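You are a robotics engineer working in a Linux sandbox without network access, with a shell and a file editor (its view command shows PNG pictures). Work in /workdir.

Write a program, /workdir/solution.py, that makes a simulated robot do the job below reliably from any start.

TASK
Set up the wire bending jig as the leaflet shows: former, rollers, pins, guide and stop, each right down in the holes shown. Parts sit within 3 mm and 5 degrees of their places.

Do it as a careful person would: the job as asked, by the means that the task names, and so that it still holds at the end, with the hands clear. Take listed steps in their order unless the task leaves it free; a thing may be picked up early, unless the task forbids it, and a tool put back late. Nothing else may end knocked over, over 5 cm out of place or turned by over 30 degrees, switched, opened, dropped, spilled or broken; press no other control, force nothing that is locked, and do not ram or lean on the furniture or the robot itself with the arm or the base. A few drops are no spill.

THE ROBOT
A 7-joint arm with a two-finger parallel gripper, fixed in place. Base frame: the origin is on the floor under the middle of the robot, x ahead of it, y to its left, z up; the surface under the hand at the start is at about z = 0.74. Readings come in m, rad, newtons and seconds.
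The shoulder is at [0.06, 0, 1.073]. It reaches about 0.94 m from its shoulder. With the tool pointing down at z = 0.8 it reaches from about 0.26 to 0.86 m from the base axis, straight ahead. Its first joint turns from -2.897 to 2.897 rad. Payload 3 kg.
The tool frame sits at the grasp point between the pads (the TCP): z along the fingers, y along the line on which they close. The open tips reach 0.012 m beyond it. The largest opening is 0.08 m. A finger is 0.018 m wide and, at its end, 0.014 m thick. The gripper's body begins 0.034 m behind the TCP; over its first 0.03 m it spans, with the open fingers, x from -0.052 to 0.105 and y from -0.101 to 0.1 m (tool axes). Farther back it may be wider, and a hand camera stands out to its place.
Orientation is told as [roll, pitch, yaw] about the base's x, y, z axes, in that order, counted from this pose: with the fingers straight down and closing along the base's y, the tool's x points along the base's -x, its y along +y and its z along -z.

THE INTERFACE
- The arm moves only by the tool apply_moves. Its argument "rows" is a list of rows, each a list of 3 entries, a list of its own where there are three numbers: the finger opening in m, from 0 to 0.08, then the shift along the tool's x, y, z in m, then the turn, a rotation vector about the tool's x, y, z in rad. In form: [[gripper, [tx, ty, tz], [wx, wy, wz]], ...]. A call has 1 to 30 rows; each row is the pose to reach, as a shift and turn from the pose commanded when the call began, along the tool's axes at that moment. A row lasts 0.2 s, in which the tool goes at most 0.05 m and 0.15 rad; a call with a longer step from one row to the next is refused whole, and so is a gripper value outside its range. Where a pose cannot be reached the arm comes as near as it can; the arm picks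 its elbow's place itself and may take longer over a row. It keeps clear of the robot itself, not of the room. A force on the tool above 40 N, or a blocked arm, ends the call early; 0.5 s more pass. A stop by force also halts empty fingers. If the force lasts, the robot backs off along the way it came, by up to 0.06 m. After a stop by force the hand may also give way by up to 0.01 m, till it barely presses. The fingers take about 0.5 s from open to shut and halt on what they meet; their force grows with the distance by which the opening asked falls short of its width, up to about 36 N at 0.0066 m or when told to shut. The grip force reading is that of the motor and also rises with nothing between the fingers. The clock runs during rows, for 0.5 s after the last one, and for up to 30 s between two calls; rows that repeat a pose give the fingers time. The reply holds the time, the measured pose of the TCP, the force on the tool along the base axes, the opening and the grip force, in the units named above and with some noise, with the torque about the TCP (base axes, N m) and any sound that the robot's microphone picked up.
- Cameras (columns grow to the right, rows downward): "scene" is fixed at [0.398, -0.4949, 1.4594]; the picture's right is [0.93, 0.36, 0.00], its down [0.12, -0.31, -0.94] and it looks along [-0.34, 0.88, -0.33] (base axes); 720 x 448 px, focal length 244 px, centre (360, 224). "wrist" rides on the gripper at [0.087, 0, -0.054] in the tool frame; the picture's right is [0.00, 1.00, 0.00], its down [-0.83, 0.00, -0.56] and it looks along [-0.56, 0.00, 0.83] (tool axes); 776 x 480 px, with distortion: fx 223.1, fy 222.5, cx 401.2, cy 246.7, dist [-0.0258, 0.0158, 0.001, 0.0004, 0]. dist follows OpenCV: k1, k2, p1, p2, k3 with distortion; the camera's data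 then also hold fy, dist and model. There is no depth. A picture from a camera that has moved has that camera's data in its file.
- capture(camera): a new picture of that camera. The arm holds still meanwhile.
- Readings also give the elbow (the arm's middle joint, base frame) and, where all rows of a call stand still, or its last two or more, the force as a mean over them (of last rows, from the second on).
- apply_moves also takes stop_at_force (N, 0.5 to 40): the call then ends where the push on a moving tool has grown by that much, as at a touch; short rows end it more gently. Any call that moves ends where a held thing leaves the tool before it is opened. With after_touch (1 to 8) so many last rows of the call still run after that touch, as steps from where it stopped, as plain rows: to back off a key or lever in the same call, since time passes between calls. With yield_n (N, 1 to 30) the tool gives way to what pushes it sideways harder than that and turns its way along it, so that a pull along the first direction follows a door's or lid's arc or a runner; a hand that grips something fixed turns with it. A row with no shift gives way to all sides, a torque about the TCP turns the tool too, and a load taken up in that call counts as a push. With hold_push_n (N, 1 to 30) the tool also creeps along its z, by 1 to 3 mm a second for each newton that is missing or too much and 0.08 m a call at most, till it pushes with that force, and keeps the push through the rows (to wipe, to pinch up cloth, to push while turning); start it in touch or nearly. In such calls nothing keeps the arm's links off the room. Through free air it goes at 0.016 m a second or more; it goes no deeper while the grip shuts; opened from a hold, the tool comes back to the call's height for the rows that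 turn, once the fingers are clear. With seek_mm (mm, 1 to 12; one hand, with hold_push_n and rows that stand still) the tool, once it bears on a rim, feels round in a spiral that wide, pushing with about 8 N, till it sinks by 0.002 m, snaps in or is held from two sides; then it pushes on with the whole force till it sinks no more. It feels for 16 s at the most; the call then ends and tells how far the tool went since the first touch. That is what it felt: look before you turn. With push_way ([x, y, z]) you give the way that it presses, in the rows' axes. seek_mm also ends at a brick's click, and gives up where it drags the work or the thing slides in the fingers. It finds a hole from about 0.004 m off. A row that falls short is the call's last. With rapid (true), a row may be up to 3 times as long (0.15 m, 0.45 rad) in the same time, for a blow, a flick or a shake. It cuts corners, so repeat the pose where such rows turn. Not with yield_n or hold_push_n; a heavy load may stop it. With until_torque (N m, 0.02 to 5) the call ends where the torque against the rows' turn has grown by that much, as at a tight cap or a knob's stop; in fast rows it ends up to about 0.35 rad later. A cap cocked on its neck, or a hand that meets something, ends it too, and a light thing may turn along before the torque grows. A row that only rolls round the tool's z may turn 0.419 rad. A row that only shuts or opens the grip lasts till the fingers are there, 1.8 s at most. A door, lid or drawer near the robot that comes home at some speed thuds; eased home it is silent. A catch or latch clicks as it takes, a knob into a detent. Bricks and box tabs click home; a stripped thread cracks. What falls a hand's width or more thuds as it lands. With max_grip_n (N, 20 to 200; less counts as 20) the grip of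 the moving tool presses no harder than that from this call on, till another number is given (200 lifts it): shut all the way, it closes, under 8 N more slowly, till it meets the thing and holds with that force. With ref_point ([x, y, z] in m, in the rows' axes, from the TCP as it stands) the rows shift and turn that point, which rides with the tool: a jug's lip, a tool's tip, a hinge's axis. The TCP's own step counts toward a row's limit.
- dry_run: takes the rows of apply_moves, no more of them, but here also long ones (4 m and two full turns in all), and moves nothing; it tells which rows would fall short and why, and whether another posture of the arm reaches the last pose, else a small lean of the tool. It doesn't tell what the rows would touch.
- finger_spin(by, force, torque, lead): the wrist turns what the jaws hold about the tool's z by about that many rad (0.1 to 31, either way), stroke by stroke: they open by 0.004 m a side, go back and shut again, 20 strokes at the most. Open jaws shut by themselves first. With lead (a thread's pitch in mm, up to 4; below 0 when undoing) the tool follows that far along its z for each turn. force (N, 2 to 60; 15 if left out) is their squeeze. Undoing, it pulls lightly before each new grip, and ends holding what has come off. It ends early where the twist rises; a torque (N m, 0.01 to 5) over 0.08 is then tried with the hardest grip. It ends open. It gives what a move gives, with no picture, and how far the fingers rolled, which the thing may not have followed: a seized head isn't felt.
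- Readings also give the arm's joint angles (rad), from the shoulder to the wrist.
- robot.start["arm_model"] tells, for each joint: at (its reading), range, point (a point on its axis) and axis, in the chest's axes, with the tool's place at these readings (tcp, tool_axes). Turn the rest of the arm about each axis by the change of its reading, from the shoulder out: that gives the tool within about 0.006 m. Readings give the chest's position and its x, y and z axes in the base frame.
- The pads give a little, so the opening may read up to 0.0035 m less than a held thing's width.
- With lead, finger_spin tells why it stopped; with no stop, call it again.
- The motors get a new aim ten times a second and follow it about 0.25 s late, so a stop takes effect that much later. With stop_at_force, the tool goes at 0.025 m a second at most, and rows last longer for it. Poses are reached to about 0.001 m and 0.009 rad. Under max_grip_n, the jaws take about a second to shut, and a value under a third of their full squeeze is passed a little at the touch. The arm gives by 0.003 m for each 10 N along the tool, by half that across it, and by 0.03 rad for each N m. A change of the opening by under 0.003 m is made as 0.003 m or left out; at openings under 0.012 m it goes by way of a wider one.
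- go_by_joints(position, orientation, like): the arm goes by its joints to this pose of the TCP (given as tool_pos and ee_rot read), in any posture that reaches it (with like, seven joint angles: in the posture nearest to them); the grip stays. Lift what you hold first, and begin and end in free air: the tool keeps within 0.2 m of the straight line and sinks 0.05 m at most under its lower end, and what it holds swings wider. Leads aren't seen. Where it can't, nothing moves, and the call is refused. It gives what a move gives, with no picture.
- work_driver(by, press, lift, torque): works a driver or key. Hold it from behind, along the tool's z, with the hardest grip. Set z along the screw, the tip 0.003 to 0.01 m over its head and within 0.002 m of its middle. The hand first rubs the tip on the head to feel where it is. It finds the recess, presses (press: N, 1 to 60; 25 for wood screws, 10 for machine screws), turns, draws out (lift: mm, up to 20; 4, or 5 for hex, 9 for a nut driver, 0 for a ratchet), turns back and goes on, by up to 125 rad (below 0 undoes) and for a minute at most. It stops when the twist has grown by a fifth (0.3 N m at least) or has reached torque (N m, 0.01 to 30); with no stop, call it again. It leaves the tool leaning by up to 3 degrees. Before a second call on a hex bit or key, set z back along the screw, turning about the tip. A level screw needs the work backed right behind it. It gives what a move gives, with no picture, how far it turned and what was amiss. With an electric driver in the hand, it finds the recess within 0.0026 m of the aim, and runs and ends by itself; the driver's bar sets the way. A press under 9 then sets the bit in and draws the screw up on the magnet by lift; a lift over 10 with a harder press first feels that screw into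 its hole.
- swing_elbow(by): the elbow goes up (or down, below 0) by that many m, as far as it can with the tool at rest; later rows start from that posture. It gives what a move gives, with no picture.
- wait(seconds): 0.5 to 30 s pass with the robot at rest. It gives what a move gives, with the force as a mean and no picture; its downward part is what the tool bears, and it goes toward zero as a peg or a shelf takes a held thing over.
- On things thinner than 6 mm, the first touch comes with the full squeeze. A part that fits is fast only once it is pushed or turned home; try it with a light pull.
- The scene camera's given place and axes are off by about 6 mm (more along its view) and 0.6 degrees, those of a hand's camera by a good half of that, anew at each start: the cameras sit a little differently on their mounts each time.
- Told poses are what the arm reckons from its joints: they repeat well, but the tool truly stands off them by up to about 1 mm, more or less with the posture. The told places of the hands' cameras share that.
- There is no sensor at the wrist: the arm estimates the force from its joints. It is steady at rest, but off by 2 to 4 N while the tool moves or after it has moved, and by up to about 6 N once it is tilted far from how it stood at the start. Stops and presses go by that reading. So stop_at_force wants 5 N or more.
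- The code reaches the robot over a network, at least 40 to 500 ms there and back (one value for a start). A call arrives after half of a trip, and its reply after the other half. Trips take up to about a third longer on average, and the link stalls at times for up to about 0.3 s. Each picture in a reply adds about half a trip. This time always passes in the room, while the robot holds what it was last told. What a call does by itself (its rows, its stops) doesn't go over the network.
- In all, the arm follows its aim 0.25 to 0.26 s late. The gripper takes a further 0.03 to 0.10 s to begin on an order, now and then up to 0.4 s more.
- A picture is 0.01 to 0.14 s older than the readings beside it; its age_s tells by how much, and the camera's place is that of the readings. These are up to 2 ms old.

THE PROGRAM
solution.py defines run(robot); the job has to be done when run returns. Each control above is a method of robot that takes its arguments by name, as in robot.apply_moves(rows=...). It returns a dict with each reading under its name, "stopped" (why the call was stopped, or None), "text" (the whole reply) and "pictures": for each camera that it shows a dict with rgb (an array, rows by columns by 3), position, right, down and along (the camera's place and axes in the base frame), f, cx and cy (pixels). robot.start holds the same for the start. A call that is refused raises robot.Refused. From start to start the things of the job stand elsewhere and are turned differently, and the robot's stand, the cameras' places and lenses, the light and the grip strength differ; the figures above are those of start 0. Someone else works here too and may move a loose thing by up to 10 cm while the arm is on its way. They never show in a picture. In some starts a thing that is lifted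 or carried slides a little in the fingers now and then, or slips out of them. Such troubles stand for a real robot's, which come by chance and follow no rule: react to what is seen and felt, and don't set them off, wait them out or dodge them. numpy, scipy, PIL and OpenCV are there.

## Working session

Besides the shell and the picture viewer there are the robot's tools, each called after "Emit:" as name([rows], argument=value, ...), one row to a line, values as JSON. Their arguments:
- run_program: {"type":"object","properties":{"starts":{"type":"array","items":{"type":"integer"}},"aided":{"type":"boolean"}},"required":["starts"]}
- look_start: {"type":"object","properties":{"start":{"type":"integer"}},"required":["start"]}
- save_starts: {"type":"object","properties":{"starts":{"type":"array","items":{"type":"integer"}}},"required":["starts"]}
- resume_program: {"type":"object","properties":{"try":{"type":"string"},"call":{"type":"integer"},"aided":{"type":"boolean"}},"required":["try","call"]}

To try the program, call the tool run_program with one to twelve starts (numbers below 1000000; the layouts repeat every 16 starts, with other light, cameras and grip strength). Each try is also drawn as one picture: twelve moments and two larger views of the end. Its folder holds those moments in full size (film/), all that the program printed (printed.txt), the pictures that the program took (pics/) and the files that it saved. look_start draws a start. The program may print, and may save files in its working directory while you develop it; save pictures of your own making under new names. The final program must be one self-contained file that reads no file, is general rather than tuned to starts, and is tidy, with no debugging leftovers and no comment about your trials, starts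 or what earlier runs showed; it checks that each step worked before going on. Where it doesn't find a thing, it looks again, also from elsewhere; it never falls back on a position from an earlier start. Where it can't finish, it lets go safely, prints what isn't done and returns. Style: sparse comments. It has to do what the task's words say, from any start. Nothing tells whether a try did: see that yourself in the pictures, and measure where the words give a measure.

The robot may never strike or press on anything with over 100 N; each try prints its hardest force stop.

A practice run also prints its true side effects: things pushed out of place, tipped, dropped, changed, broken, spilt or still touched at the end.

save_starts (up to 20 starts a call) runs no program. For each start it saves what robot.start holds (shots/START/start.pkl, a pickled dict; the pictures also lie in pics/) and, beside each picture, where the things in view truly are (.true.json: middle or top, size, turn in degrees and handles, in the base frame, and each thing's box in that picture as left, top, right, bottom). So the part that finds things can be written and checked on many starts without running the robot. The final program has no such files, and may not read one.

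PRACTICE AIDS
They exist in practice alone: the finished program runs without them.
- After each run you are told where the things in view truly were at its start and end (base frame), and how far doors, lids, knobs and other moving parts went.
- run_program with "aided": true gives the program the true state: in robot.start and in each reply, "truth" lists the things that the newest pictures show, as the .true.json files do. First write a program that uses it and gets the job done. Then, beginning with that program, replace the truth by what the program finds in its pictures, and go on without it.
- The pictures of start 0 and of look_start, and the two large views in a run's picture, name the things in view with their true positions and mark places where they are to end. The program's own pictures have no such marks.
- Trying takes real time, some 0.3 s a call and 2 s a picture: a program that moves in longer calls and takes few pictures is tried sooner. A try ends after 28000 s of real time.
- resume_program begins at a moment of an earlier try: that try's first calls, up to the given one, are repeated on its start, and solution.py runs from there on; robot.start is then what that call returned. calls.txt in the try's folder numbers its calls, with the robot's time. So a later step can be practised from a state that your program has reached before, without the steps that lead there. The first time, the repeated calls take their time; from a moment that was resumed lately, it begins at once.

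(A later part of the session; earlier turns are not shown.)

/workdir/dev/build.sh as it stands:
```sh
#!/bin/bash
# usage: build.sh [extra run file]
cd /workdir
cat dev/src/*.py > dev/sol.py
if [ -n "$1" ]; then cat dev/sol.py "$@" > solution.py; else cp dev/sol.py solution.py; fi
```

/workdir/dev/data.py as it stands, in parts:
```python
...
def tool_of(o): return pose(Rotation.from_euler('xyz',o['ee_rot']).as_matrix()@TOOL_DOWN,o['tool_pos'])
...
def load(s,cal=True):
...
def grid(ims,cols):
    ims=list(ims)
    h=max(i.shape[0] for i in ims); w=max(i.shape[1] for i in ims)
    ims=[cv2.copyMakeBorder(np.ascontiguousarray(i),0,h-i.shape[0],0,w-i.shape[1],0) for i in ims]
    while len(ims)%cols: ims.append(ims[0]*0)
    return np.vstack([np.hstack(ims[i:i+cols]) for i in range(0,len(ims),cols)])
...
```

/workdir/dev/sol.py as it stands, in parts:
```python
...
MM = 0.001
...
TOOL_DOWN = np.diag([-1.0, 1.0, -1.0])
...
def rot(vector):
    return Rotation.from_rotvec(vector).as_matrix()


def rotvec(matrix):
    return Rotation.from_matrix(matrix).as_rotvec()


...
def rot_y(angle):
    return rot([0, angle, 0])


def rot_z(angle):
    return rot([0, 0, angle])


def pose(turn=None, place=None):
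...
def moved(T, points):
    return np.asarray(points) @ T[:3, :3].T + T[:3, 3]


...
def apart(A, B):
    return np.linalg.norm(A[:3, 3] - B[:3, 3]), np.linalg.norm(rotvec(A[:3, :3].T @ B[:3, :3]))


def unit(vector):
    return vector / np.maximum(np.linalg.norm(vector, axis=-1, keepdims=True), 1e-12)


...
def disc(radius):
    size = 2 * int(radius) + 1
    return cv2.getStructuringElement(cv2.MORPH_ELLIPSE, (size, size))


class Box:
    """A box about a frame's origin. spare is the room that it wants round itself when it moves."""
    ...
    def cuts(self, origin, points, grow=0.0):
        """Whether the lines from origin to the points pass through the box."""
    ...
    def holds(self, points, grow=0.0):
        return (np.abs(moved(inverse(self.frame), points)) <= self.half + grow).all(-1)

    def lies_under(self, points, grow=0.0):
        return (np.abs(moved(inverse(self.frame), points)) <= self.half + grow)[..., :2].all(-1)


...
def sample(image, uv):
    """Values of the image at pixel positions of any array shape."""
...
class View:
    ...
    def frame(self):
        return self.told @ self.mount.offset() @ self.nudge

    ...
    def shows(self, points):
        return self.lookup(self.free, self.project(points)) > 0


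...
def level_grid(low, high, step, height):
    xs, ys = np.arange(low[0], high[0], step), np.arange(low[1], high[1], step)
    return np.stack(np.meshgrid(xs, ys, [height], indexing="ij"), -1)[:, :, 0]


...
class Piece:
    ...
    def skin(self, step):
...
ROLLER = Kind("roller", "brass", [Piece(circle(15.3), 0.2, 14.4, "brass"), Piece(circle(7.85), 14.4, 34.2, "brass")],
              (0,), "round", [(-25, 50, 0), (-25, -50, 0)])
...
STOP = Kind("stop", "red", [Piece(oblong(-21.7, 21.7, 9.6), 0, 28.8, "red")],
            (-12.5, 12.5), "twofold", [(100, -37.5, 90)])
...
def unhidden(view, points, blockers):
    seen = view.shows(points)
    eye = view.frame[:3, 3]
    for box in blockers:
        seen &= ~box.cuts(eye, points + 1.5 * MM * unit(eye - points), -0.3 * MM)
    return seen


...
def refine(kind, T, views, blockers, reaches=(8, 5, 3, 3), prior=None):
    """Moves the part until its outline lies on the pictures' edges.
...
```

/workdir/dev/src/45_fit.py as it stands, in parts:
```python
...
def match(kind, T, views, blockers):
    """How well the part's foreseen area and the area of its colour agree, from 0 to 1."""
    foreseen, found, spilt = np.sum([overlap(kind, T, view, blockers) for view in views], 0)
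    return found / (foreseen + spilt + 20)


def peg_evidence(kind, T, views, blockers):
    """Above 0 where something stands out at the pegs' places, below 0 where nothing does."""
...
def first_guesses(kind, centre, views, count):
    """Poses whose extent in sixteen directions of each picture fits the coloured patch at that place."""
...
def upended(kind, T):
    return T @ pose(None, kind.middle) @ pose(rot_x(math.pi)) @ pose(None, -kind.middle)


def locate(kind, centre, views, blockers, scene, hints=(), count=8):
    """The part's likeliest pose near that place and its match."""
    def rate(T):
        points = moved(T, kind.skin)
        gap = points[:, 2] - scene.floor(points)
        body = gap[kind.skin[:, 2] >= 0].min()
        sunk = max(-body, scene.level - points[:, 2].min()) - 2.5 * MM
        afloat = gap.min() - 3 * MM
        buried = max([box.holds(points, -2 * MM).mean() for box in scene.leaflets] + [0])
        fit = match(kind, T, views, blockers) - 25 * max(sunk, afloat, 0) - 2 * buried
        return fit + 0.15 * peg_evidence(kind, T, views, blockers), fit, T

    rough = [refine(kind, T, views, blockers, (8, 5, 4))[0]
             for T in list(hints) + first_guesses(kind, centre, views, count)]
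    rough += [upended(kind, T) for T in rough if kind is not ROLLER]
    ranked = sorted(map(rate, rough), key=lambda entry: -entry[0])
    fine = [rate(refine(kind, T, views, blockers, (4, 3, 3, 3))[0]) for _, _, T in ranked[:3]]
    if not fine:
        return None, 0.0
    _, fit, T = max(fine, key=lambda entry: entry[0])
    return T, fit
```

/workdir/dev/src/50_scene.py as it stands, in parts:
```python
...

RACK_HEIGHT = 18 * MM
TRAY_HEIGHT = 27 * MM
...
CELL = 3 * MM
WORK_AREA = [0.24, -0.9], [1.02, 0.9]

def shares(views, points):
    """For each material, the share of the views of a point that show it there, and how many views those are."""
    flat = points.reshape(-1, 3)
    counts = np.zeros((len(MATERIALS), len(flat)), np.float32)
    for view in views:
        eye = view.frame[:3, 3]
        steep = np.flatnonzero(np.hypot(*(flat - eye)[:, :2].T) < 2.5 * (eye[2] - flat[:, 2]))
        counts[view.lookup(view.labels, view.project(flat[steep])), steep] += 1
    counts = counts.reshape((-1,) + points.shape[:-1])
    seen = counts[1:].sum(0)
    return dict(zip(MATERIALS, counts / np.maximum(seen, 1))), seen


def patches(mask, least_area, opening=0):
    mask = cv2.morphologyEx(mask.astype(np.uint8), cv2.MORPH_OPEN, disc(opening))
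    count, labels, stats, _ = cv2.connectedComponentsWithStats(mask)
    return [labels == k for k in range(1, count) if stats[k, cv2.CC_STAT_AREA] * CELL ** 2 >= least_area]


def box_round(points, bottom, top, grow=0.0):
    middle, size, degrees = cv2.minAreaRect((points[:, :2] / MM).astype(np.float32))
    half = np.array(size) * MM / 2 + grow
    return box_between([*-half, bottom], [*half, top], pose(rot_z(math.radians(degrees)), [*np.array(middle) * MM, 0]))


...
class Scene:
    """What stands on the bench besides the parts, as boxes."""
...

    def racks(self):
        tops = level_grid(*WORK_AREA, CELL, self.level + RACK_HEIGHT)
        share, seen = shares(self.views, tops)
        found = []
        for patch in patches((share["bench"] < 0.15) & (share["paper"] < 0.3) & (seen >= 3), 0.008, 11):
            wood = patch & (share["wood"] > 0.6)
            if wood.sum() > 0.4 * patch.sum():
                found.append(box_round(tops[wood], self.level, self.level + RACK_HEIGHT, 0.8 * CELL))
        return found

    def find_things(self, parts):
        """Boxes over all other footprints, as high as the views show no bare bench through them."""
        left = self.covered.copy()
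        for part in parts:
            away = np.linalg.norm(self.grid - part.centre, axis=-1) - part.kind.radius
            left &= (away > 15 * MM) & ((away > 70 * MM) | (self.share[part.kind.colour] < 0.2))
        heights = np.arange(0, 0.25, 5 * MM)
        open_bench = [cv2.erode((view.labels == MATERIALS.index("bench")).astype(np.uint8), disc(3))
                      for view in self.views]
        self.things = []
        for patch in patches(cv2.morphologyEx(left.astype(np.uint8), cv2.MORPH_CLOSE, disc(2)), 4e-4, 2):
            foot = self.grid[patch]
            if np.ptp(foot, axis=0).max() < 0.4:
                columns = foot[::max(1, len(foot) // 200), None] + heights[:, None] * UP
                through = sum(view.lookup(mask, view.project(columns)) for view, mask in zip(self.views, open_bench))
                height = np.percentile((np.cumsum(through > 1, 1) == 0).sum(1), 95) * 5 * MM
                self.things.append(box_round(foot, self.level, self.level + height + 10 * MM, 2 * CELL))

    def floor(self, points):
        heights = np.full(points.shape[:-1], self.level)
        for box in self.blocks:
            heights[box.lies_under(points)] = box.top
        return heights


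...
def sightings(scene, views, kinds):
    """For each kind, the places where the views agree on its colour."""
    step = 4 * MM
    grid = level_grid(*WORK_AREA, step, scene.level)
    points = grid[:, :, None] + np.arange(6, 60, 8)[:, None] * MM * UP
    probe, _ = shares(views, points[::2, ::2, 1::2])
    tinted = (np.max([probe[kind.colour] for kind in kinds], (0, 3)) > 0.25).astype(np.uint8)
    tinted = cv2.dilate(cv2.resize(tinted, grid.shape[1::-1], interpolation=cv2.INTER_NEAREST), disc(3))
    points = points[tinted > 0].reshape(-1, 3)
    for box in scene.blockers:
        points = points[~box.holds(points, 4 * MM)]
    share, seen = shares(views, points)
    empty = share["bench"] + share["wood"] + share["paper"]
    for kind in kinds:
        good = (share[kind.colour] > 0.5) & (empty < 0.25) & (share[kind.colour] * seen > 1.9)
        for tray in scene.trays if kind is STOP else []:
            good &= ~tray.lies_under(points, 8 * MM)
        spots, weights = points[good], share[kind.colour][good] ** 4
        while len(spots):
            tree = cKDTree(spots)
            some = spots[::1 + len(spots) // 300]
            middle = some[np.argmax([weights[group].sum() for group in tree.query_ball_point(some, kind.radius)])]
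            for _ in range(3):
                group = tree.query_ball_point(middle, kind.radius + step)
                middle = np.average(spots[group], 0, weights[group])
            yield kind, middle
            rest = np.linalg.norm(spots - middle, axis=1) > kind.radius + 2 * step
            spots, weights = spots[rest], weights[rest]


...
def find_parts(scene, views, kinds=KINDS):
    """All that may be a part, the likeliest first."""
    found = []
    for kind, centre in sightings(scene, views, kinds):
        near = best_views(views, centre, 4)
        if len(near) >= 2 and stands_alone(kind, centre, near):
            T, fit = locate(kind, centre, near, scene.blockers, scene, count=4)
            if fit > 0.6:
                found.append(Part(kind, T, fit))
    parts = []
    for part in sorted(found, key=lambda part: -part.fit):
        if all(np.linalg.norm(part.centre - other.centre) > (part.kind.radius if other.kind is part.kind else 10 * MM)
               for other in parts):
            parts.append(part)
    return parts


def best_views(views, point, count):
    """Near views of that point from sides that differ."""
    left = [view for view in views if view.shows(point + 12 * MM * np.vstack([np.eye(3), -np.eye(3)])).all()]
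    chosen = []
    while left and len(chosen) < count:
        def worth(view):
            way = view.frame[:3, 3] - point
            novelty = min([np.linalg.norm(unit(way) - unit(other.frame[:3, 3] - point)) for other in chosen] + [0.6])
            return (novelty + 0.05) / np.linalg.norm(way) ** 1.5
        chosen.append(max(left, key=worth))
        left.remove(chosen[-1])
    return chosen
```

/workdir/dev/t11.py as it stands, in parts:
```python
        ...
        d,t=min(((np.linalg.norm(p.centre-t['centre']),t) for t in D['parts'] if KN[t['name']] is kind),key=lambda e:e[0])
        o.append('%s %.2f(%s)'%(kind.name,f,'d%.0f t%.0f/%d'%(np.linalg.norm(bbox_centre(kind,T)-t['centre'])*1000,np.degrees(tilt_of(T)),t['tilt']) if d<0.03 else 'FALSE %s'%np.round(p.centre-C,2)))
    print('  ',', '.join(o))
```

```bash
cd /workdir; python - <<'E'
s=open('dev/src/50_scene.py').read()
s=s.replace('''        found = []
        for patch in patches((share["bench"] < 0.15) & (share["paper"] < 0.3) & (seen >= 3), 0.008, 11):
            wood = patch & (share["wood"] > 0.6)
''','''        solid = ((share["bench"] < 0.2) & (share["paper"] < 0.3) & (seen >= 3)).astype(np.uint8)
        found = []
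        for patch in patches(cv2.morphologyEx(solid, cv2.MORPH_CLOSE, disc(2)), 0.008, 11):
            wood = (cv2.dilate(patch.astype(np.uint8), disc(2)) > 0) & (share["wood"] > 0.75)
''')
s=s.replace("astype(np.uint8), disc(3))\n                      for view","astype(np.uint8), disc(5))\n                      for view").replace("through > 1, 1","through > 0, 1").replace("height + 10 * MM","height + 15 * MM")
s=s.replace('''            yield kind, middle
''','''            if (spots[group, 2] - scene.floor(spots[group])).min() < 24 * MM:
                yield kind, middle
''')
open('dev/src/50_scene.py','w').write(s)
s=open('dev/t11.py').read()
s=s.replace("o.append('%s %.2f(%s)'%(kind.name,f,","ag=refine(kind,T,best_views(vs,p.centre,4),sc.blockers,(3,))[1]\n        if kind is ROLLER or d>0.03: o.append('%s %.2f/%.2f(%s)'%(kind.name,f,ag,").replace("print('  ',","print('  ',len(F),")
open('dev/t11.py','w').write(s)
E
bash dev/build.sh; python dev/t11.py $(seq 16 31)
```

```text
== 16 0.8 3.4 3 3 1 6 [[46.0, 106.0], [47.0, 107.0]] ['[0.383 0.17 ] h[0.027 0.015] top0.265 yaw90'] [np.float64(0.195)]
   8 roller 0.89/0.84(d4 t92/92), roller 0.77/0.28(FALSE [-0.08 -0.19  0.  ]), roller 0.76/0.77(d2 t26/31)
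== 17 0.8 4.3 2 3 1 7 [[106.0, 107.0]] [] [np.float64(0.14)]
   8 roller 0.95/0.79(d2 t93/92), roller 0.84/0.63(d2 t71/72), roller 0.65/0.24(FALSE [-0.08 -0.19 -0.  ])
== 18 0.7 3.7 2 3 1 6 [[107.0, 110.0]] [] [np.float64(0.195)]
   7 roller 0.92/0.60(d2 t2/0), roller 0.91/0.80(d1 t111/110)
== 19 0.6 2.6 3 2 1 6 [[47.0, 107.0], [47.0, 106.0]] [] [np.float64(0.195)]
   8 roller 0.89/0.81(d3 t91/92), roller 0.77/0.62(d1 t1/0), roller 0.75/0.30(FALSE [-0.08 -0.19  0.  ])
== 20 0.7 3.5 3 4 1 4 [[50.0, 109.0], [51.0, 109.0]] [] [np.float64(0.14)]
   8 roller 0.85/0.84(d3 t0/0), roller 0.64/0.17(FALSE [-0.08 -0.19 -0.  ]), roller 0.63/0.70(d2 t36/40)
== 21 0.6 3.1 3 3 1 6 [[47.0, 106.0], [49.0, 106.0]] [] [np.float64(0.14)]
   8 roller 0.92/0.80(d3 t111/110), roller 0.88/0.82(d2 t0/0), roller 0.72/0.27(FALSE [-0.08 -0.19 -0.  ])
== 22 0.6 3.3 3 3 1 7 [[49.0, 107.0], [50.0, 106.0]] [] [np.float64(0.179)]
   8 roller 0.91/0.78(d3 t0/0), roller 0.79/0.71(d3 t37/41), roller 0.73/0.22(FALSE [-0.08 -0.19  0.  ])
== 23 0.6 3.3 3 3 1 7 [[49.0, 104.0], [50.0, 107.0]] [] [np.float64(0.17)]
   8 roller 0.90/0.60(d2 t1/0), roller 0.74/0.71(d1 t19/28), roller 0.69/0.18(FALSE [-0.09 -0.19  0.  ])
== 24 0.6 2.6 3 3 1 7 [[46.0, 106.0], [47.0, 107.0]] ['[0.272 0.405] h[0.027 0.039] top0.095 yaw90'] [np.float64(0.195)]
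   7 roller 0.94/0.76(d1 t1/0), roller 0.93/0.83(d3 t0/0), roller 0.70/0.27(FALSE [-0.08 -0.19 -0.  ])
== 25 0.7 3.8 3 3 1 7 [[47.0, 106.0], [47.0, 106.0]] [] [np.float64(0.125)]
   8 roller 0.94/0.78(d1 t0/0), roller 0.83/0.78(d0 t26/30), roller 0.77/0.29(FALSE [-0.08 -0.19  0.  ])
== 26 0.6 3.9 3 3 1 6 [[47.0, 104.0], [46.0, 107.0]] [] [np.float64(0.162)]
   8 roller 0.92/0.56(d2 t0/0), roller 0.92/0.88(d3 t111/110), roller 0.73/0.25(FALSE [-0.08 -0.19  0.  ])
== 27 0.6 2.7 2 3 1 7 [[109.0, 112.0]] [] [np.float64(0.195)]
   8 roller 0.95/0.79(d2 t0/0), roller 0.77/0.42(d0 t3/0), roller 0.68/0.15(FALSE [-0.09 -0.19  0.  ])
== 28 0.6 2.8 3 3 1 6 [[47.0, 107.0], [47.0, 107.0]] [] [np.float64(0.19)]
   8 roller 0.79/0.80(d3 t34/41), roller 0.78/0.72(d3 t24/28), roller 0.76/0.26(FALSE [-0.08 -0.19  0.  ])
== 29 0.6 3.5 2 3 1 8 [[107.0, 110.0]] ['[0.332 0.216] h[0.11  0.016] top0.265 yaw90'] [np.float64(0.15)]
   8 roller 0.95/0.81(d2 t1/0), roller 0.93/0.79(d1 t0/0), roller 0.67/0.25(FALSE [-0.08 -0.19 -0.  ])
== 30 0.6 3.6 3 3 1 7 [[49.0, 104.0], [47.0, 106.0]] ['[ 0.333 -0.059] h[0.057 0.015] top0.265 yaw90'] [np.float64(0.155)]
   7 roller 0.92/0.48(d3 t2/0), roller 0.88/0.62(d4 t97/92)
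== 31 0.6 2.9 2 3 1 7 [[106.0, 107.0]] [] [np.float64(0.15)]
   8 roller 0.96/0.85(d1 t0/0), roller 0.91/0.53(d2 t2/0), roller 0.69/0.26(FALSE [-0.08 -0.19 -0.  ])
```

```bash
cd /workdir; python - <<'E'
s=open('dev/src/50_scene.py').read()
a=s.index('    def racks(self):'); b=s.index('    def find_things')
s=s[:a]+'''    def racks(self):
        """Wooden patches, joined where no bench shows between them."""
        tops = level_grid(*WORK_AREA, CELL, self.level + RACK_HEIGHT)
        share, seen = shares(self.views, tops)

        def outline(patch):
            return box_round(tops[patch], self.level, self.level + RACK_HEIGHT, 0.8 * CELL)

        groups = []
        for patch in patches((share["wood"] > 0.6) & (share["bench"] < 0.1) & (seen >= 3), 0.001, 2):
            for group in groups:
                joined = outline(group | patch)
                if joined.half.max() < 0.15 and np.mean(share["bench"][joined.lies_under(tops, -2 * CELL)] > 0.2) < 0.02:
                    group |= patch
                    break
            else:
                groups.append(patch)
        return [box for box in map(outline, groups) if box.half[:2].min() > 30 * MM]

'''+s[b:]
open('dev/src/50_scene.py','w').write(s)
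s=open('dev/src/45_fit.py').read()
a=s.index('def locate(')
s=s[:a]+'''def locate(kind, centre, views, blockers, scene, hints=(), count=8):
    """The part's likeliest pose near that place, and how well the pictures and the floor bear it out."""
    def rate(T, agree):
        points = moved(T, kind.skin)
        gap = points[:, 2] - scene.floor(points)
        sunk = max(-gap[kind.skin[:, 2] >= 0].min(), scene.level - points[:, 2].min()) - 2.5 * MM
        afloat = gap.min() - 3 * MM
        buried = max([box.holds(points, -2 * MM).mean() for box in scene.leaflets] + [0])
        fit = match(kind, T, views, blockers) - 25 * max(sunk, afloat, 0) - 2 * buried - 0.8 * max(0.45 - agree, 0)
        return fit + 0.15 * peg_evidence(kind, T, views, blockers), fit, T

    rough = [refine(kind, T, views, blockers, (8, 5, 4))[0]
             for T in list(hints) + first_guesses(kind, centre, views, count)]
    rough += [upended(kind, T) for T in rough if kind is not ROLLER]
    ranked = sorted((rate(T, 1) for T in rough), key=lambda entry: -entry[0])
    fine = [rate(*refine(kind, T, views, blockers, (4, 3, 3, 3))) for _, _, T in ranked[:3]]
    if not fine:
        return None, 0.0
    _, fit, T = max(fine, key=lambda entry: entry[0])
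    return T, fit
'''
open('dev/src/45_fit.py','w').write(s)
E
cat > dev/t12.py <<'E'
from data import *
def show(b,C): return '%s h%s yaw%.1f'%(np.round(b.frame[:2,3]-C[:2],3),np.round(b.half[:2],3),np.degrees(math.atan2(b.frame[1,0],b.frame[0,0])))
for s in map(int,sys.argv[1:]):
    D=load(s); C=D['plate'][:3,3]
    vs=D['views']['survey']+D['views']['cal']
    sc=Scene(D['plate'],vs)
    t=[t for t in D['truth'].values() if t['name']=='bending jig leaflet'][0]
    print(s,[np.round(np.sort(b.half[:2])*1000).tolist() for b in sc.blocks[1:]],[show(b,C) for b in sc.leaflets],np.round(np.array(t['centre'][:2])-C[:2]+[0.047,0],3),t['yaw']+90)
    if s==24:
        for k,c in sightings(sc,vs,[STOP]): print(c,locate(k,c,best_views(vs,c,4),sc.blockers,sc,count=4)[1])
E
bash dev/build.sh; python dev/t12.py $(seq 16 31)
```

```text
16 [[46.0, 106.0], [46.0, 106.0]] ['[0.202 0.802] h[0.08  0.137] yaw0.1', '[ 0.316 -0.418] h[0.08  0.216] yaw0.0', '[0.319 0.192] h[0.08 0.21] yaw-1.9'] [0.314 0.194] -2.0
17 [[47.0, 104.0], [46.0, 76.0]] ['[0.203 0.885] h[0.08  0.213] yaw-0.1', '[0.315 0.218] h[0.08 0.21] yaw1.9', '[ 0.316 -0.418] h[0.08  0.214] yaw0.1'] [0.308 0.219] 2.0
18 [[46.0, 106.0], [46.0, 98.0]] ['[0.202 0.883] h[0.08  0.216] yaw-0.0', '[0.286 0.163] h[0.08 0.21] yaw0.1', '[ 0.316 -0.407] h[0.08  0.207] yaw-0.2'] [0.281 0.167] 1.0
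19 [[46.0, 106.0], [46.0, 101.0]] ['[0.203 0.827] h[0.08 0.16] yaw-0.3', '[ 0.321 -0.168] h[0.08  0.455] yaw-1.2'] [0.32  0.085] 0.0
20 [[47.0, 107.0], [47.0, 76.0]] ['[-0.117  0.874] h[0.08  0.116] yaw0.0', '[0.203 0.825] h[0.08  0.162] yaw-0.7', '[ 0.314 -0.417] h[0.08  0.214] yaw-0.1', '[0.319 0.248] h[0.08 0.21] yaw-1.2'] [0.313 0.253] -1.0
21 [[46.0, 107.0], [47.0, 106.0]] ['[0.202 0.877] h[0.08  0.212] yaw0.0', '[0.31  0.168] h[0.08  0.211] yaw-0.2', '[ 0.316 -0.418] h[0.08  0.216] yaw0.0'] [0.303 0.17 ] 0.0
22 [[47.0, 106.0], [47.0, 76.0]] ['[0.201 0.828] h[0.08 0.16] yaw-0.1', '[ 0.317 -0.419] h[0.08  0.216] yaw0.1', '[0.317 0.189] h[0.08  0.211] yaw-0.0'] [0.31  0.188] 0.0
23 [[46.0, 106.0], [47.0, 73.0]] ['[0.199 0.801] h[0.08  0.136] yaw-0.0', '[0.312 0.266] h[0.08  0.212] yaw1.0', '[ 0.317 -0.417] h[0.08  0.216] yaw0.5'] [0.307 0.266] 1.0
24 [[46.0, 106.0], [46.0, 100.0]] ['[0.203 0.878] h[0.08 0.21] yaw-0.4', '[0.299 0.16 ] h[0.08  0.212] yaw2.2', '[ 0.316 -0.419] h[0.08  0.217] yaw-0.2'] [0.294 0.161] 2.0
25 [[47.0, 106.0], [46.0, 98.0]] ['[0.202 0.851] h[0.08  0.186] yaw-0.4', '[0.3 0.1] h[0.08  0.211] yaw-5.7', '[ 0.317 -0.417] h[0.08  0.213] yaw-0.1'] [0.295 0.106] -6.0
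26 [[46.0, 106.0], [46.0, 101.0]] ['[0.202 0.802] h[0.08  0.137] yaw0.0', '[ 0.316 -0.418] h[0.08  0.216] yaw0.0', '[0.317 0.186] h[0.08  0.212] yaw-0.3'] [0.311 0.188] 0.0
27 [[46.0, 106.0], [46.0, 106.0]] ['[0.201 0.876] h[0.08  0.212] yaw0.1', '[ 0.315 -0.417] h[0.08  0.218] yaw0.0', '[0.316 0.186] h[0.08  0.212] yaw-0.1'] [0.311 0.187] 0.0
28 [[47.0, 107.0], [47.0, 106.0]] ['[0.2   0.876] h[0.08 0.21] yaw-0.0', '[ 0.318 -0.419] h[0.08  0.216] yaw0.2', '[0.324 0.18 ] h[0.08 0.21] yaw0.9'] [0.317 0.178] 1.0
29 [[47.0, 106.0], [46.0, 101.0]] ['[0.203 0.827] h[0.08 0.16] yaw-0.2', '[0.278 0.262] h[0.08  0.211] yaw-5.0', '[ 0.316 -0.418] h[0.08  0.214] yaw-0.3'] [0.272 0.268] -5.0
30 [[46.0, 104.0], [44.0, 101.0]] ['[0.202 0.828] h[0.08  0.161] yaw0.1', '[0.296 0.086] h[0.08  0.212] yaw-8.3', '[ 0.316 -0.417] h[0.08  0.215] yaw0.1'] [0.291 0.095] -8.0
31 [[46.0, 106.0], [46.0, 103.0]] ['[0.202 0.878] h[0.08 0.21] yaw-0.0', '[ 0.315 -0.419] h[0.08  0.216] yaw-0.5', '[0.322 0.237] h[0.08 0.21] yaw0.4'] [0.315 0.237] 0.0
```

```bash
cd /workdir; python - <<'E'
s=open('dev/src/50_scene.py').read()
a=s.index('    def racks(self):'); b=s.index('    def find_things')
s=s[:a]+'''    def racks(self):
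        """Rack-sized boxes laid over the wooden patches so that they cover no bench."""
        tops = level_grid(*WORK_AREA, CELL, self.level + RACK_SIZE[2])
        share, seen = shares(self.views, tops)
        worth = np.where(seen >= 3, share["wood"] - 2 * share["bench"], 0).astype(np.float32)
        face = level_grid(-RACK_SIZE / 2 + CELL / 2, RACK_SIZE / 2, CELL, 0).reshape(-1, 3)
        slides = level_grid([-0.07, -0.006], [0.071, 0.007], CELL / 2, 0).reshape(-1, 3)
        found = []
        for patch in sorted(patches(worth > 0.5, 0.004, 2), key=np.sum, reverse=True):
            frame = box_round(tops[patch], self.level, self.level + RACK_SIZE[2]).frame
            options = [frame @ pose(rot_z(turn)) @ pose(None, slide) for turn in (0, math.pi / 2) for slide in slides]
            scores = [sample(worth, (moved(option, face) - tops[0, 0])[:, 1::-1] / CELL).mean() for option in options]
            if max(scores) > 0.4 and not any(box.lies_under(frame[:3, 3]) for box in found):
                found.append(Box(options[np.argmax(scores)], RACK_SIZE / 2 + [MM, MM, 0]))
        return found

'''+s[b:]
s=s.replace("RACK_HEIGHT = 18 * MM","RACK_SIZE = np.array([210, 90, 18]) * MM")
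s=s.replace("def shares(views, points):","def shares(views, points, blockers=()):")
s=s.replace('''        counts[view.lookup''','''        for box in blockers:
            steep = steep[~box.cuts(eye, flat[steep])]
        counts[view.lookup''')
s=s.replace("share, seen = shares(views, points)\n    empty","share, seen = shares(views, points, scene.blockers)\n    empty")
s=s.replace("points = points[~box.holds(points, 4 * MM)]","points = points[~box.holds(points, 3 * MM)]")
s=s.replace('''def best_views(views, point, count):
    """Near views of that point from sides that differ."""
    left = [view for view in views if view.shows(point + 12 * MM * np.vstack([np.eye(3), -np.eye(3)])).all()]''','''def best_views(views, point, blockers, count=4):
    """Near views of that point from sides that differ."""
    around = point + 12 * MM * np.vstack([np.eye(3), -np.eye(3)])
    left = [view for view in views if view.shows(around).all() and unhidden(view, around, blockers).mean() > 0.6]''')
s=s.replace("best_views(views, centre, 4)","best_views(views, centre, scene.blockers)")
open('dev/src/50_scene.py','w').write(s)
s=open('dev/t11.py').read()
s=s.replace("best_views(vs,p.centre,4)","best_views(vs,p.centre,sc.blockers)").replace("if kind is ROLLER or d>0.03","if f<0.85 or d>0.03")
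open('dev/t11.py','w').write(s)
E
bash dev/build.sh; python dev/t11.py $(seq 16 31) | cut -c1-250
```

```text
== 16 1.0 3.7 3 3 1 7 [[46.0, 106.0], [46.0, 106.0]] ['[0.383 0.17 ] h[0.027 0.015] top0.265 yaw90'] [np.float64(0.195)]
   8 pin 0.85/0.92(d3 t2/0), roller 0.64/0.28(FALSE [-0.08 -0.19  0.  ])
== 17 1.0 5.9 3 3 1 8 [[46.0, 106.0], [46.0, 106.0]] ['[-0.095  0.443] h[0.05  0.016] top0.080 yaw90'] [np.float64(0.14)]
   7 roller 0.84/0.63(d2 t71/72), pin 0.84/0.92(d2 t1/0), guide 0.78/0.79(d4 t48/45)
== 18 0.9 4.5 3 3 1 6 [[46.0, 106.0], [46.0, 106.0]] [] [np.float64(0.195)]
   7 stop 0.85/0.83(d2 t2/0)
== 19 1.0 3.8 3 2 1 6 [[46.0, 106.0], [46.0, 106.0]] [] [np.float64(0.195)]
   8 roller 0.85/0.76(d1 t2/0), roller 0.66/0.18(FALSE [-0.08 -0.19  0.  ])
== 20 1.0 5.3 3 4 1 5 [[46.0, 106.0], [46.0, 106.0]] [] [np.float64(0.14)]
   7 roller 0.85/0.70(d3 t36/40)
== 21 1.1 4.2 3 3 1 6 [[46.0, 106.0], [46.0, 106.0]] [] [np.float64(0.14)]
   7 
== 22 0.9 4.0 3 3 1 8 [[46.0, 106.0], [46.0, 106.0]] ['[-0.094  0.459] h[0.034 0.016] top0.095 yaw90'] [np.float64(0.179)]
   8 pin 0.82/0.99(d2 t0/0), roller 0.61/0.17(FALSE [-0.08 -0.19  0.  ])
== 23 1.0 4.6 3 3 1 7 [[46.0, 106.0], [46.0, 106.0]] [] [np.float64(0.17)]
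   7 pin 0.84/0.98(d2 t2/0), guide 0.83/0.80(d3 t2/0)
== 24 0.9 3.7 3 3 1 6 [[46.0, 106.0], [46.0, 106.0]] [] [np.float64(0.195)]
   7 pin 0.84/0.96(d1 t1/0), pin 0.83/0.93(d2 t1/0)
== 25 0.8 4.3 3 3 1 7 [[46.0, 106.0], [46.0, 106.0]] [] [np.float64(0.125)]
   8 former 0.85/0.53(d2 t2/0), pin 0.84/0.96(d2 t0/0), roller 0.72/0.79(d1 t26/30), roller 0.64/0.29(FALSE [-0.08 -0.19  0.  ])
== 26 0.9 4.6 3 3 1 6 [[46.0, 106.0], [46.0, 106.0]] [] [np.float64(0.162)]
   7 
== 27 1.0 3.2 3 3 1 7 [[46.0, 106.0], [46.0, 106.0]] [] [np.float64(0.195)]
   7 roller 0.74/0.44(d0 t3/0)
== 28 1.0 3.3 3 3 1 6 [[46.0, 106.0], [46.0, 106.0]] [] [np.float64(0.19)]
   8 pin 0.82/0.87(d2 t1/0), pin 0.78/0.88(d2 t2/0), roller 0.62/0.26(FALSE [-0.08 -0.19  0.  ])
== 29 0.9 4.6 3 3 1 9 [[46.0, 106.0], [46.0, 106.0]] ['[-0.087  0.442] h[0.051 0.024] top0.080 yaw90', '[0.332 0.216] h[0.11  0.016] top0.265 yaw90'] [np.float64(0.15)]
   7 guide 0.77/0.84(d3 t47/45)
== 30 0.9 4.2 3 3 1 7 [[46.0, 106.0], [46.0, 106.0]] ['[ 0.333 -0.059] h[0.057 0.015] top0.265 yaw90'] [np.float64(0.155)]
   7 pin 0.84/0.95(d3 t1/0)
== 31 0.9 4.4 3 3 1 8 [[46.0, 106.0], [46.0, 106.0]] ['[-0.087  0.443] h[0.051 0.024] top0.080 yaw90'] [np.float64(0.15)]
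   7 pin 0.85/0.86(d1 t1/0), guide 0.75/0.88(d2 t47/45)
```

```bash
cd /workdir; cat > dev/t13.py <<'E'
from data import *
ims=[]
for s in map(int,sys.argv[1:]):
    D=load(s); C=D['plate'][:3,3]; vs=D['views']['survey']+D['views']['cal']; sc=Scene(D['plate'],vs)
    lo=np.array([C[0]-0.16,C[1]+0.24]); g=level_grid(lo,lo+[0.36,0.3],0.001,sc.level+0.018)
    sh,n=shares(vs,g); im=(np.stack([sh['paper']+sh['other']*0.5,sh['bench'],sh['wood']],-1)*255).clip(0,255).astype(np.uint8).copy()
    for b in sc.blocks[1:]:
        c=moved(b.frame,np.array([[1,1,0],[1,-1,0],[-1,-1,0],[-1,1,0]])*b.half)[:,:2]
        cv2.polylines(im,[np.rint((c-lo)[:,::-1]*1000).astype(np.int32)],True,(255,255,255),1)
    ims.append(im[::-1,::-1])
cv2.imwrite('v/a.png',grid(ims,4))
E
python dev/t13.py 17 22 29 31 16 20 27 28
```

```text
(no output)
```

View /workdir/v/a.png

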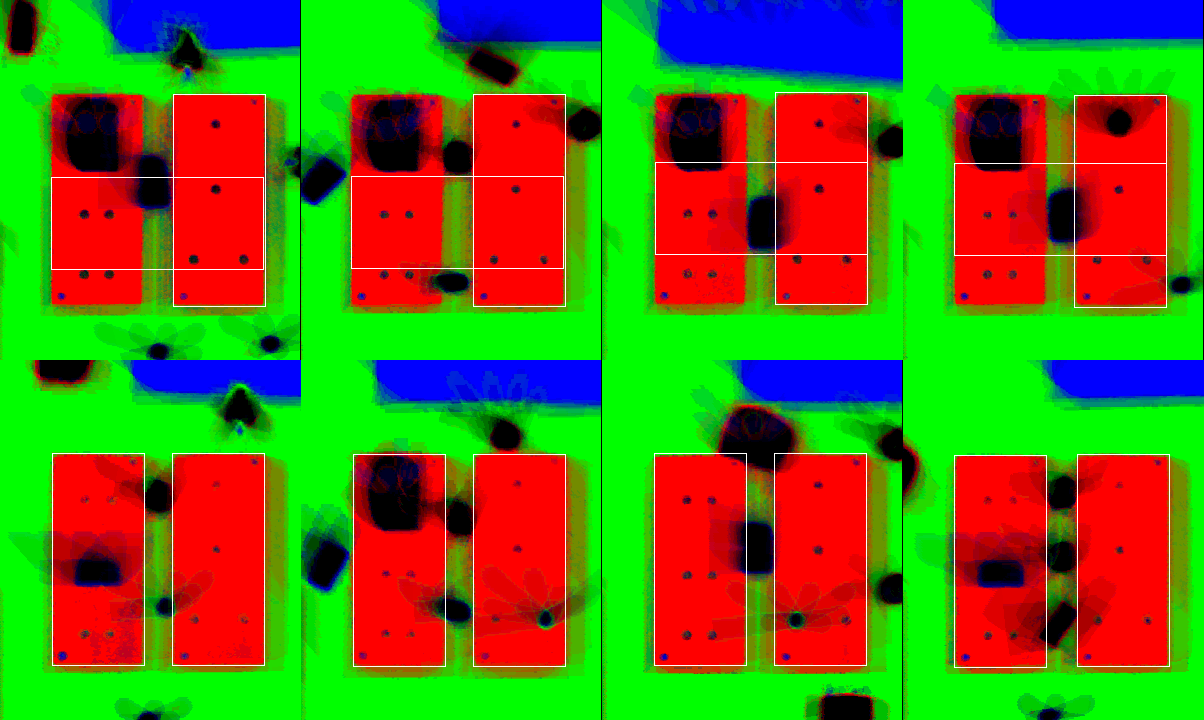

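```bash
cd /workdir; python - <<'E'
s=open('dev/src/50_scene.py').read()
s=s.replace('share["wood"] - 2 * share["bench"], 0)','share["wood"] - 5 * share["bench"], 0)')
s=s.replace('''            if max(scores) > 0.4 and not any(box.lies_under(frame[:3, 3]) for box in found):
                found.append(Box(options[np.argmax(scores)], RACK_SIZE / 2 + [MM, MM, 0]))
''','''            if max(scores) > 0.4:
                found.append(Box(options[np.argmax(scores)], RACK_SIZE / 2 + [MM, MM, 0]))
                worth[found[-1].lies_under(tops)] = -5
''')
open('dev/src/50_scene.py','w').write(s)
E
bash dev/build.sh; python dev/t11.py $(seq 16 31) | cut -c1-250;  python dev/t13.py $(seq 16 31)
```

```text
== 16 1.2 3.9 3 3 1 7 [[46.0, 106.0], [46.0, 106.0]] ['[0.383 0.17 ] h[0.027 0.015] top0.265 yaw90'] [np.float64(0.195)]
   8 pin 0.85/0.92(d3 t2/0), roller 0.64/0.28(FALSE [-0.08 -0.19  0.  ])
== 17 0.9 5.5 3 3 1 7 [[46.0, 106.0], [46.0, 106.0]] [] [np.float64(0.14)]
   7 roller 0.84/0.63(d2 t71/72), pin 0.84/0.92(d2 t1/0)
== 18 0.9 4.1 3 3 1 6 [[46.0, 106.0], [46.0, 106.0]] [] [np.float64(0.195)]
   7 stop 0.85/0.83(d2 t2/0)
== 19 1.0 3.1 3 2 1 6 [[46.0, 106.0], [46.0, 106.0]] [] [np.float64(0.195)]
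   8 roller 0.84/0.60(d1 t0/0), roller 0.66/0.18(FALSE [-0.08 -0.19  0.  ])
== 20 0.8 4.6 3 4 1 5 [[46.0, 106.0], [46.0, 106.0]] [] [np.float64(0.14)]
   7 roller 0.85/0.70(d3 t36/40)
== 21 0.9 3.7 3 3 1 6 [[46.0, 106.0], [46.0, 106.0]] [] [np.float64(0.14)]
   7 
== 22 0.9 4.2 3 3 1 7 [[46.0, 106.0], [46.0, 106.0]] [] [np.float64(0.179)]
   8 pin 0.82/0.99(d2 t0/0), roller 0.61/0.17(FALSE [-0.08 -0.19  0.  ])
== 23 1.0 4.3 3 3 1 7 [[46.0, 106.0], [46.0, 106.0]] [] [np.float64(0.17)]
   7 pin 0.84/0.98(d2 t2/0), guide 0.83/0.80(d3 t2/0)
== 24 0.8 3.3 3 3 1 6 [[46.0, 106.0], [46.0, 106.0]] [] [np.float64(0.195)]
   7 pin 0.84/0.96(d1 t1/0), pin 0.83/0.93(d2 t1/0)
== 25 0.8 4.0 3 3 1 7 [[46.0, 106.0], [46.0, 106.0]] [] [np.float64(0.125)]
   8 pin 0.84/0.96(d2 t0/0), roller 0.64/0.29(FALSE [-0.08 -0.19  0.  ])
== 26 1.0 4.5 3 3 1 6 [[46.0, 106.0], [46.0, 106.0]] [] [np.float64(0.162)]
   7 
== 27 1.0 3.2 3 3 1 7 [[46.0, 106.0], [46.0, 106.0]] [] [np.float64(0.195)]
   7 roller 0.74/0.44(d0 t3/0)
== 28 1.0 3.5 3 3 1 6 [[46.0, 106.0], [46.0, 106.0]] [] [np.float64(0.19)]
   8 pin 0.82/0.87(d2 t1/0), pin 0.78/0.88(d2 t2/0), roller 0.62/0.26(FALSE [-0.08 -0.19  0.  ])
== 29 0.9 4.4 3 3 1 8 [[46.0, 106.0], [46.0, 106.0]] ['[0.332 0.216] h[0.11  0.016] top0.265 yaw90'] [np.float64(0.15)]
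   7 
== 30 0.9 3.9 3 3 1 7 [[46.0, 106.0], [46.0, 106.0]] ['[ 0.333 -0.059] h[0.057 0.015] top0.265 yaw90'] [np.float64(0.155)]
   7 pin 0.84/0.95(d3 t1/0)
== 31 0.9 4.0 3 3 1 7 [[46.0, 106.0], [46.0, 106.0]] [] [np.float64(0.15)]
   7 pin 0.85/0.86(d1 t1/0)
```

View /workdir/v/a.png

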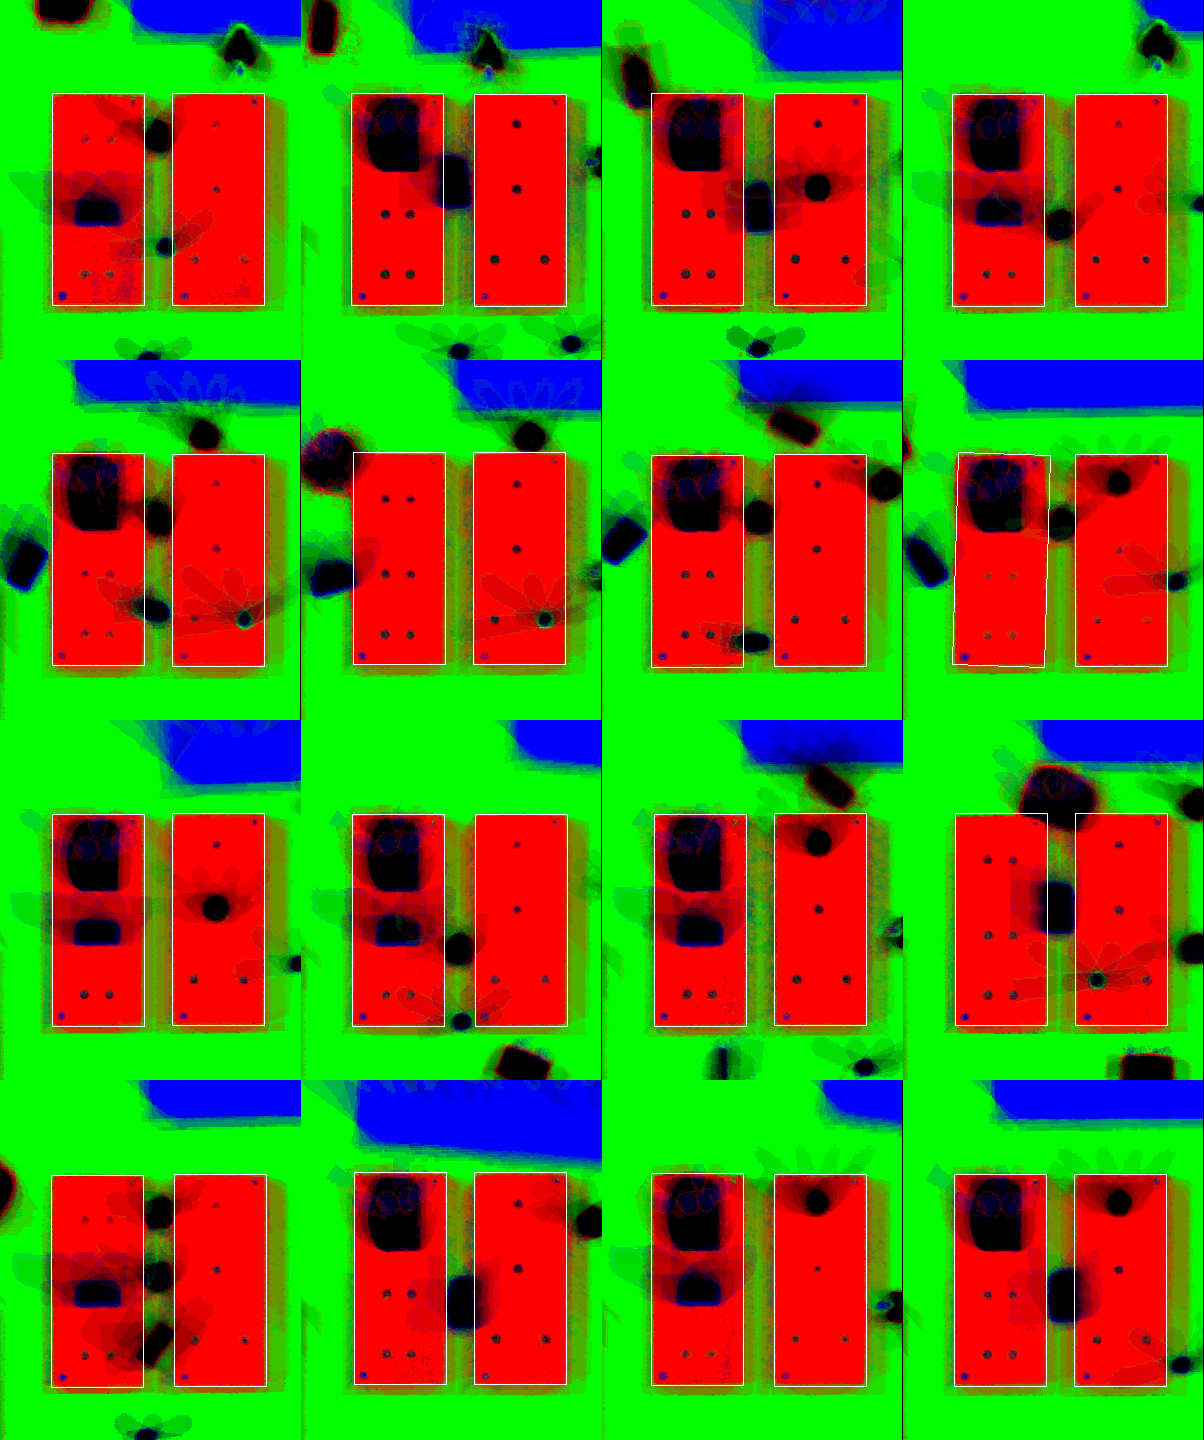

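```bash
cd /workdir; python - <<'E'
s=open('dev/src/50_scene.py').read()
a=s.index('        slides = level_grid([-0.07'); b=s.index('    def find_things')
s=s[:a]+'''        searches = [((0, math.pi / 2), level_grid([-0.07, -0.006], [0.071, 0.007], CELL, 0)),
                    (np.linspace(-0.04, 0.04, 9), level_grid([-0.003, -0.003], [0.0035, 0.0035], MM, 0))]

        def score(frame):
            return sample(worth, (moved(frame, face) - tops[0, 0])[:, 1::-1] / CELL).mean()

        found = []
        for patch in sorted(patches(worth > 0.5, 0.004, 2), key=np.sum, reverse=True):
            frame = box_round(tops[patch], self.level, self.level + RACK_SIZE[2]).frame
            for turns, slides in searches:
                frame = max((frame @ pose(rot_z(turn)) @ pose(None, slide)
                             for turn in turns for slide in slides.reshape(-1, 3)), key=score)
            if score(frame) > 0.4:
                found.append(Box(frame, RACK_SIZE / 2 + [MM, MM, 0]))
                worth[found[-1].lies_under(tops)] = -5
        return found

'''+s[b:]
open('dev/src/50_scene.py','w').write(s)
E
cat > dev/src/60_arm.py <<'E'


# ---------------------------------------------------------------- the arm

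class Chain:
    """The arm's kinematics, for many postures at once."""

    def __init__(self, start):
        model = start["arm_model"]
        chest = pose(np.array(start["chest axes"], float).T, start["chest position"])
        self.at, self.points = np.array(model["at"], float), moved(chest, model["point"])
        self.axes = unit(np.array(model["axis"], float) @ chest[:3, :3].T)
        self.low, self.high = np.array(model["range"], float).T
        self.tool = chest @ pose(Rotation.from_matrix(np.array(model["tool_axes"]).T).as_matrix(), model["tcp"])

    def forward(self, joints):
        """The tool's poses and each joint's point and axis."""
        T = np.tile(np.eye(4), (len(joints), 1, 1))
        points, axes = [], []
        for point, axis, angles in zip(self.points, self.axes, (joints - self.at).T):
            points.append(T[:, :3, :3] @ point + T[:, :3, 3])
            axes.append(T[:, :3, :3] @ axis)
            step = np.tile(np.eye(4), (len(joints), 1, 1))
            step[:, :3, :3] = rot(angles[:, None] * axis)
            step[:, :3, 3] = point - step[:, :3, :3] @ point
            T = T @ step
        return T @ self.tool, np.stack(points, 1), np.stack(axes, 1)

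    def solve(self, targets, seed=None, rounds=40):
        """Postures with the elbow up that reach the poses, and whether they do."""
        targets = np.reshape(targets, (-1, 4, 4))
        joints = np.tile([0, 0.5, 0, 1.8, 0, 0.85, 0] if seed is None else seed, (len(targets), 1)).astype(float)
        if seed is None:
            joints[:, 0] = np.arctan2(targets[:, 1, 3], targets[:, 0, 3])
            rest = Rotation.from_matrix(self.forward(joints)[0][:, :3, :3].transpose(0, 2, 1) @ targets[:, :3, :3])
            middle = (self.low[6] + self.high[6]) / 2
            twist = 2 * np.arctan2(*rest.as_quat()[:, 2:].T)
            joints[:, 6] = (twist - middle + math.pi) % (2 * math.pi) - math.pi + middle
        low, high = self.low + JOINT_SPARE, self.high - JOINT_SPARE
        low[3] = STRAIGHT_ELBOW
        for _ in range(rounds):
            joints = np.clip(joints, low, high)
            tools, points, axes = self.forward(joints)
            miss = np.hstack([targets[:, :3, 3] - tools[:, :3, 3],
                              0.3 * rotvec(targets[:, :3, :3] @ tools[:, :3, :3].transpose(0, 2, 1))])
            reached = np.linalg.norm(miss, axis=1) < 0.5 * MM
            if reached.all():
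                break
            pull = np.concatenate([np.cross(axes, tools[:, None, :3, 3] - points), 0.3 * axes], -1)
            drift = (pull @ miss[..., None])[..., 0]
            pull *= ~((joints <= low) & (drift < 0) | (joints >= high) & (drift > 0))[..., None]
            damping = (2e-5 + 0.3 * (miss ** 2).sum(1))[:, None, None] * np.eye(6)
            joints = joints + (pull @ np.linalg.solve(pull.transpose(0, 2, 1) @ pull + damping, miss[..., None]))[..., 0]
        return np.clip(joints, low, high), reached

    def wrists(self, joints):
        """Frames at the sixth joint, with z along the forearm and y along that joint's axis."""
        _, points, axes = self.forward(joints)
        frames = np.tile(np.eye(4), (len(joints), 1, 1))
        frames[:, :3] = np.stack([np.cross(axes[:, 5], axes[:, 4]), axes[:, 5], axes[:, 4], points[:, 5]], -1)
        return frames
E
sed -i 's|^class Chain:|JOINT_SPARE = 0.1\nSTRAIGHT_ELBOW = 0.5\nFOREARM = [box_mm([-60, -110, -380], [60, 110, 60], 10)]\n\n\nclass Chain:|' dev/src/60_arm.py
cat > dev/t14.py <<'E'
from data import *
D=load(16); ch=Chain(D['start'])
q=np.array([l['o']['joint angles'] for l in D['log']]); T=np.array([tool_of(l['o']) for l in D['log']])
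F,p,a=ch.forward(q)
print(np.abs(F[:,:3,3]-T[:,:3,3]).max(0), max(apart(x,y)[1] for x,y in zip(F,T)))
t0=time.time(); j,ok=ch.solve(T); print(time.time()-t0,ok.all()); print(np.round(np.c_[j,q][::3],2))
S=np.array([0.06,0,1.073])
for P in ([0.839,0.437,0.781],[0.886,0.332,0.775],[0.876,0.322,0.778]):
  P=np.array(P); az=math.atan2(P[1],P[0]-0.06)
  for back in (0,0.005,0.01,0.02):
    Ts=[]
    pit=np.radians(np.arange(10,80,5))
    for x in pit:
        R=rot_z(az)@rot_y(-x)@TOOL_DOWN; Ts.append(pose(R,P-back*R[:,2]))
    j,ok=ch.solve(np.array(Ts),rounds=100); print(P,back,np.degrees(pit[ok]).round(),j[ok][:,3].round(2))
E
bash dev/build.sh; python dev/t14.py
```

```text
[0.001  0.0011 0.001 ] 0.0029180222898849487
0.0038444995880126953 True
[[ 1.03  0.72  0.01  1.19 -0.01  1.23  1.05  0.89  0.73  0.23  1.19 -0.16  1.24  1.12]
 [-0.33 -0.3  -0.02  2.6  -0.01  0.85 -0.34  0.11 -0.34 -0.45  2.6  -0.19  0.86 -0.19]
 [ 0.46  0.51  0.01  1.53 -0.01  1.1   0.47  0.65  0.52 -0.23  1.53  0.13  1.1   0.39]
 [ 0.56  0.21 -0.44  2.36 -0.52 -0.    0.67  0.68  0.22 -0.53  2.38 -0.34 -0.02  0.53]
 [-0.    0.29 -0.    2.17 -0.    0.68 -1.5  -0.2   0.3   0.2   2.17 -0.09  0.68 -1.44]
 [ 0.37  0.82  0.01  1.46 -0.    0.86  0.37  0.27  0.83  0.13  1.46 -0.13  0.87  0.44]
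 [ 0.55  0.57  0.01  1.88 -0.01  0.69  0.56  0.41  0.58  0.16  1.88 -0.13  0.69  0.64]
 [ 0.48  0.86  0.01  1.36 -0.01  0.92  0.49  0.39  0.87  0.14  1.36 -0.13  0.93  0.55]
 [ 0.68  0.39  0.01  2.2  -0.01  0.55  0.7   0.46  0.4   0.23  2.2  -0.17  0.56  0.81]
 [ 0.81  0.23  0.02  2.48 -0.    0.44  0.84  0.59  0.24  0.23  2.48 -0.12  0.44  0.92]
 [ 0.61  0.74  0.01  1.57 -0.    0.83  0.62  0.53  0.74  0.1   1.57 -0.08  0.83  0.66]
 [ 0.57  0.99  0.01  1.12 -0.01  1.04  0.58  0.53  0.99  0.07  1.12 -0.07  1.04  0.61]]
[0.839 0.437 0.781] 0 [40. 45. 50. 55.] [0.57 0.67 0.69 0.64]
[0.839 0.437 0.781] 0.005 [35. 40. 45. 50. 55. 60.] [0.5  0.71 0.77 0.79 0.76 0.68]
[0.839 0.437 0.781] 0.01 [35. 40. 45. 50. 55. 60. 65.] [0.66 0.79 0.84 0.86 0.84 0.78 0.65]
[0.839 0.437 0.781] 0.02 [30. 35. 40. 45. 50. 55. 60. 65. 70.] [0.62 0.82 0.91 0.96 0.98 0.97 0.93 0.85 0.7 ]
[0.886 0.332 0.775] 0 [40. 45. 50. 55.] [0.62 0.7  0.71 0.67]
[0.886 0.332 0.775] 0.005 [35. 40. 45. 50. 55. 60.] [0.58 0.73 0.79 0.8  0.77 0.69]
[0.886 0.332 0.775] 0.01 [35. 40. 45. 50. 55. 60. 65.] [0.7  0.81 0.86 0.87 0.85 0.79 0.66]
[0.886 0.332 0.775] 0.02 [30. 35. 40. 45. 50. 55. 60. 65. 70.] [0.67 0.84 0.93 0.97 0.99 0.97 0.93 0.85 0.7 ]
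[0.876 0.322 0.778] 0 [30. 35. 40. 45. 50. 55. 60. 65.] [0.67 0.81 0.89 0.92 0.92 0.9  0.84 0.73]
[0.876 0.322 0.778] 0.005 [30. 35. 40. 45. 50. 55. 60. 65.] [0.75 0.87 0.94 0.97 0.98 0.96 0.91 0.82]
[0.876 0.322 0.778] 0.01 [25. 30. 35. 40. 45. 50. 55. 60. 65. 70.] [0.55 0.81 0.92 0.98 1.02 1.03 1.01 0.97 0.9  0.77]
[0.876 0.322 0.778] 0.02 [25. 30. 35. 40. 45. 50. 55. 60. 65.] [0.74 0.91 1.01 1.07 1.1  1.12 1.11 1.07 1.01]
```

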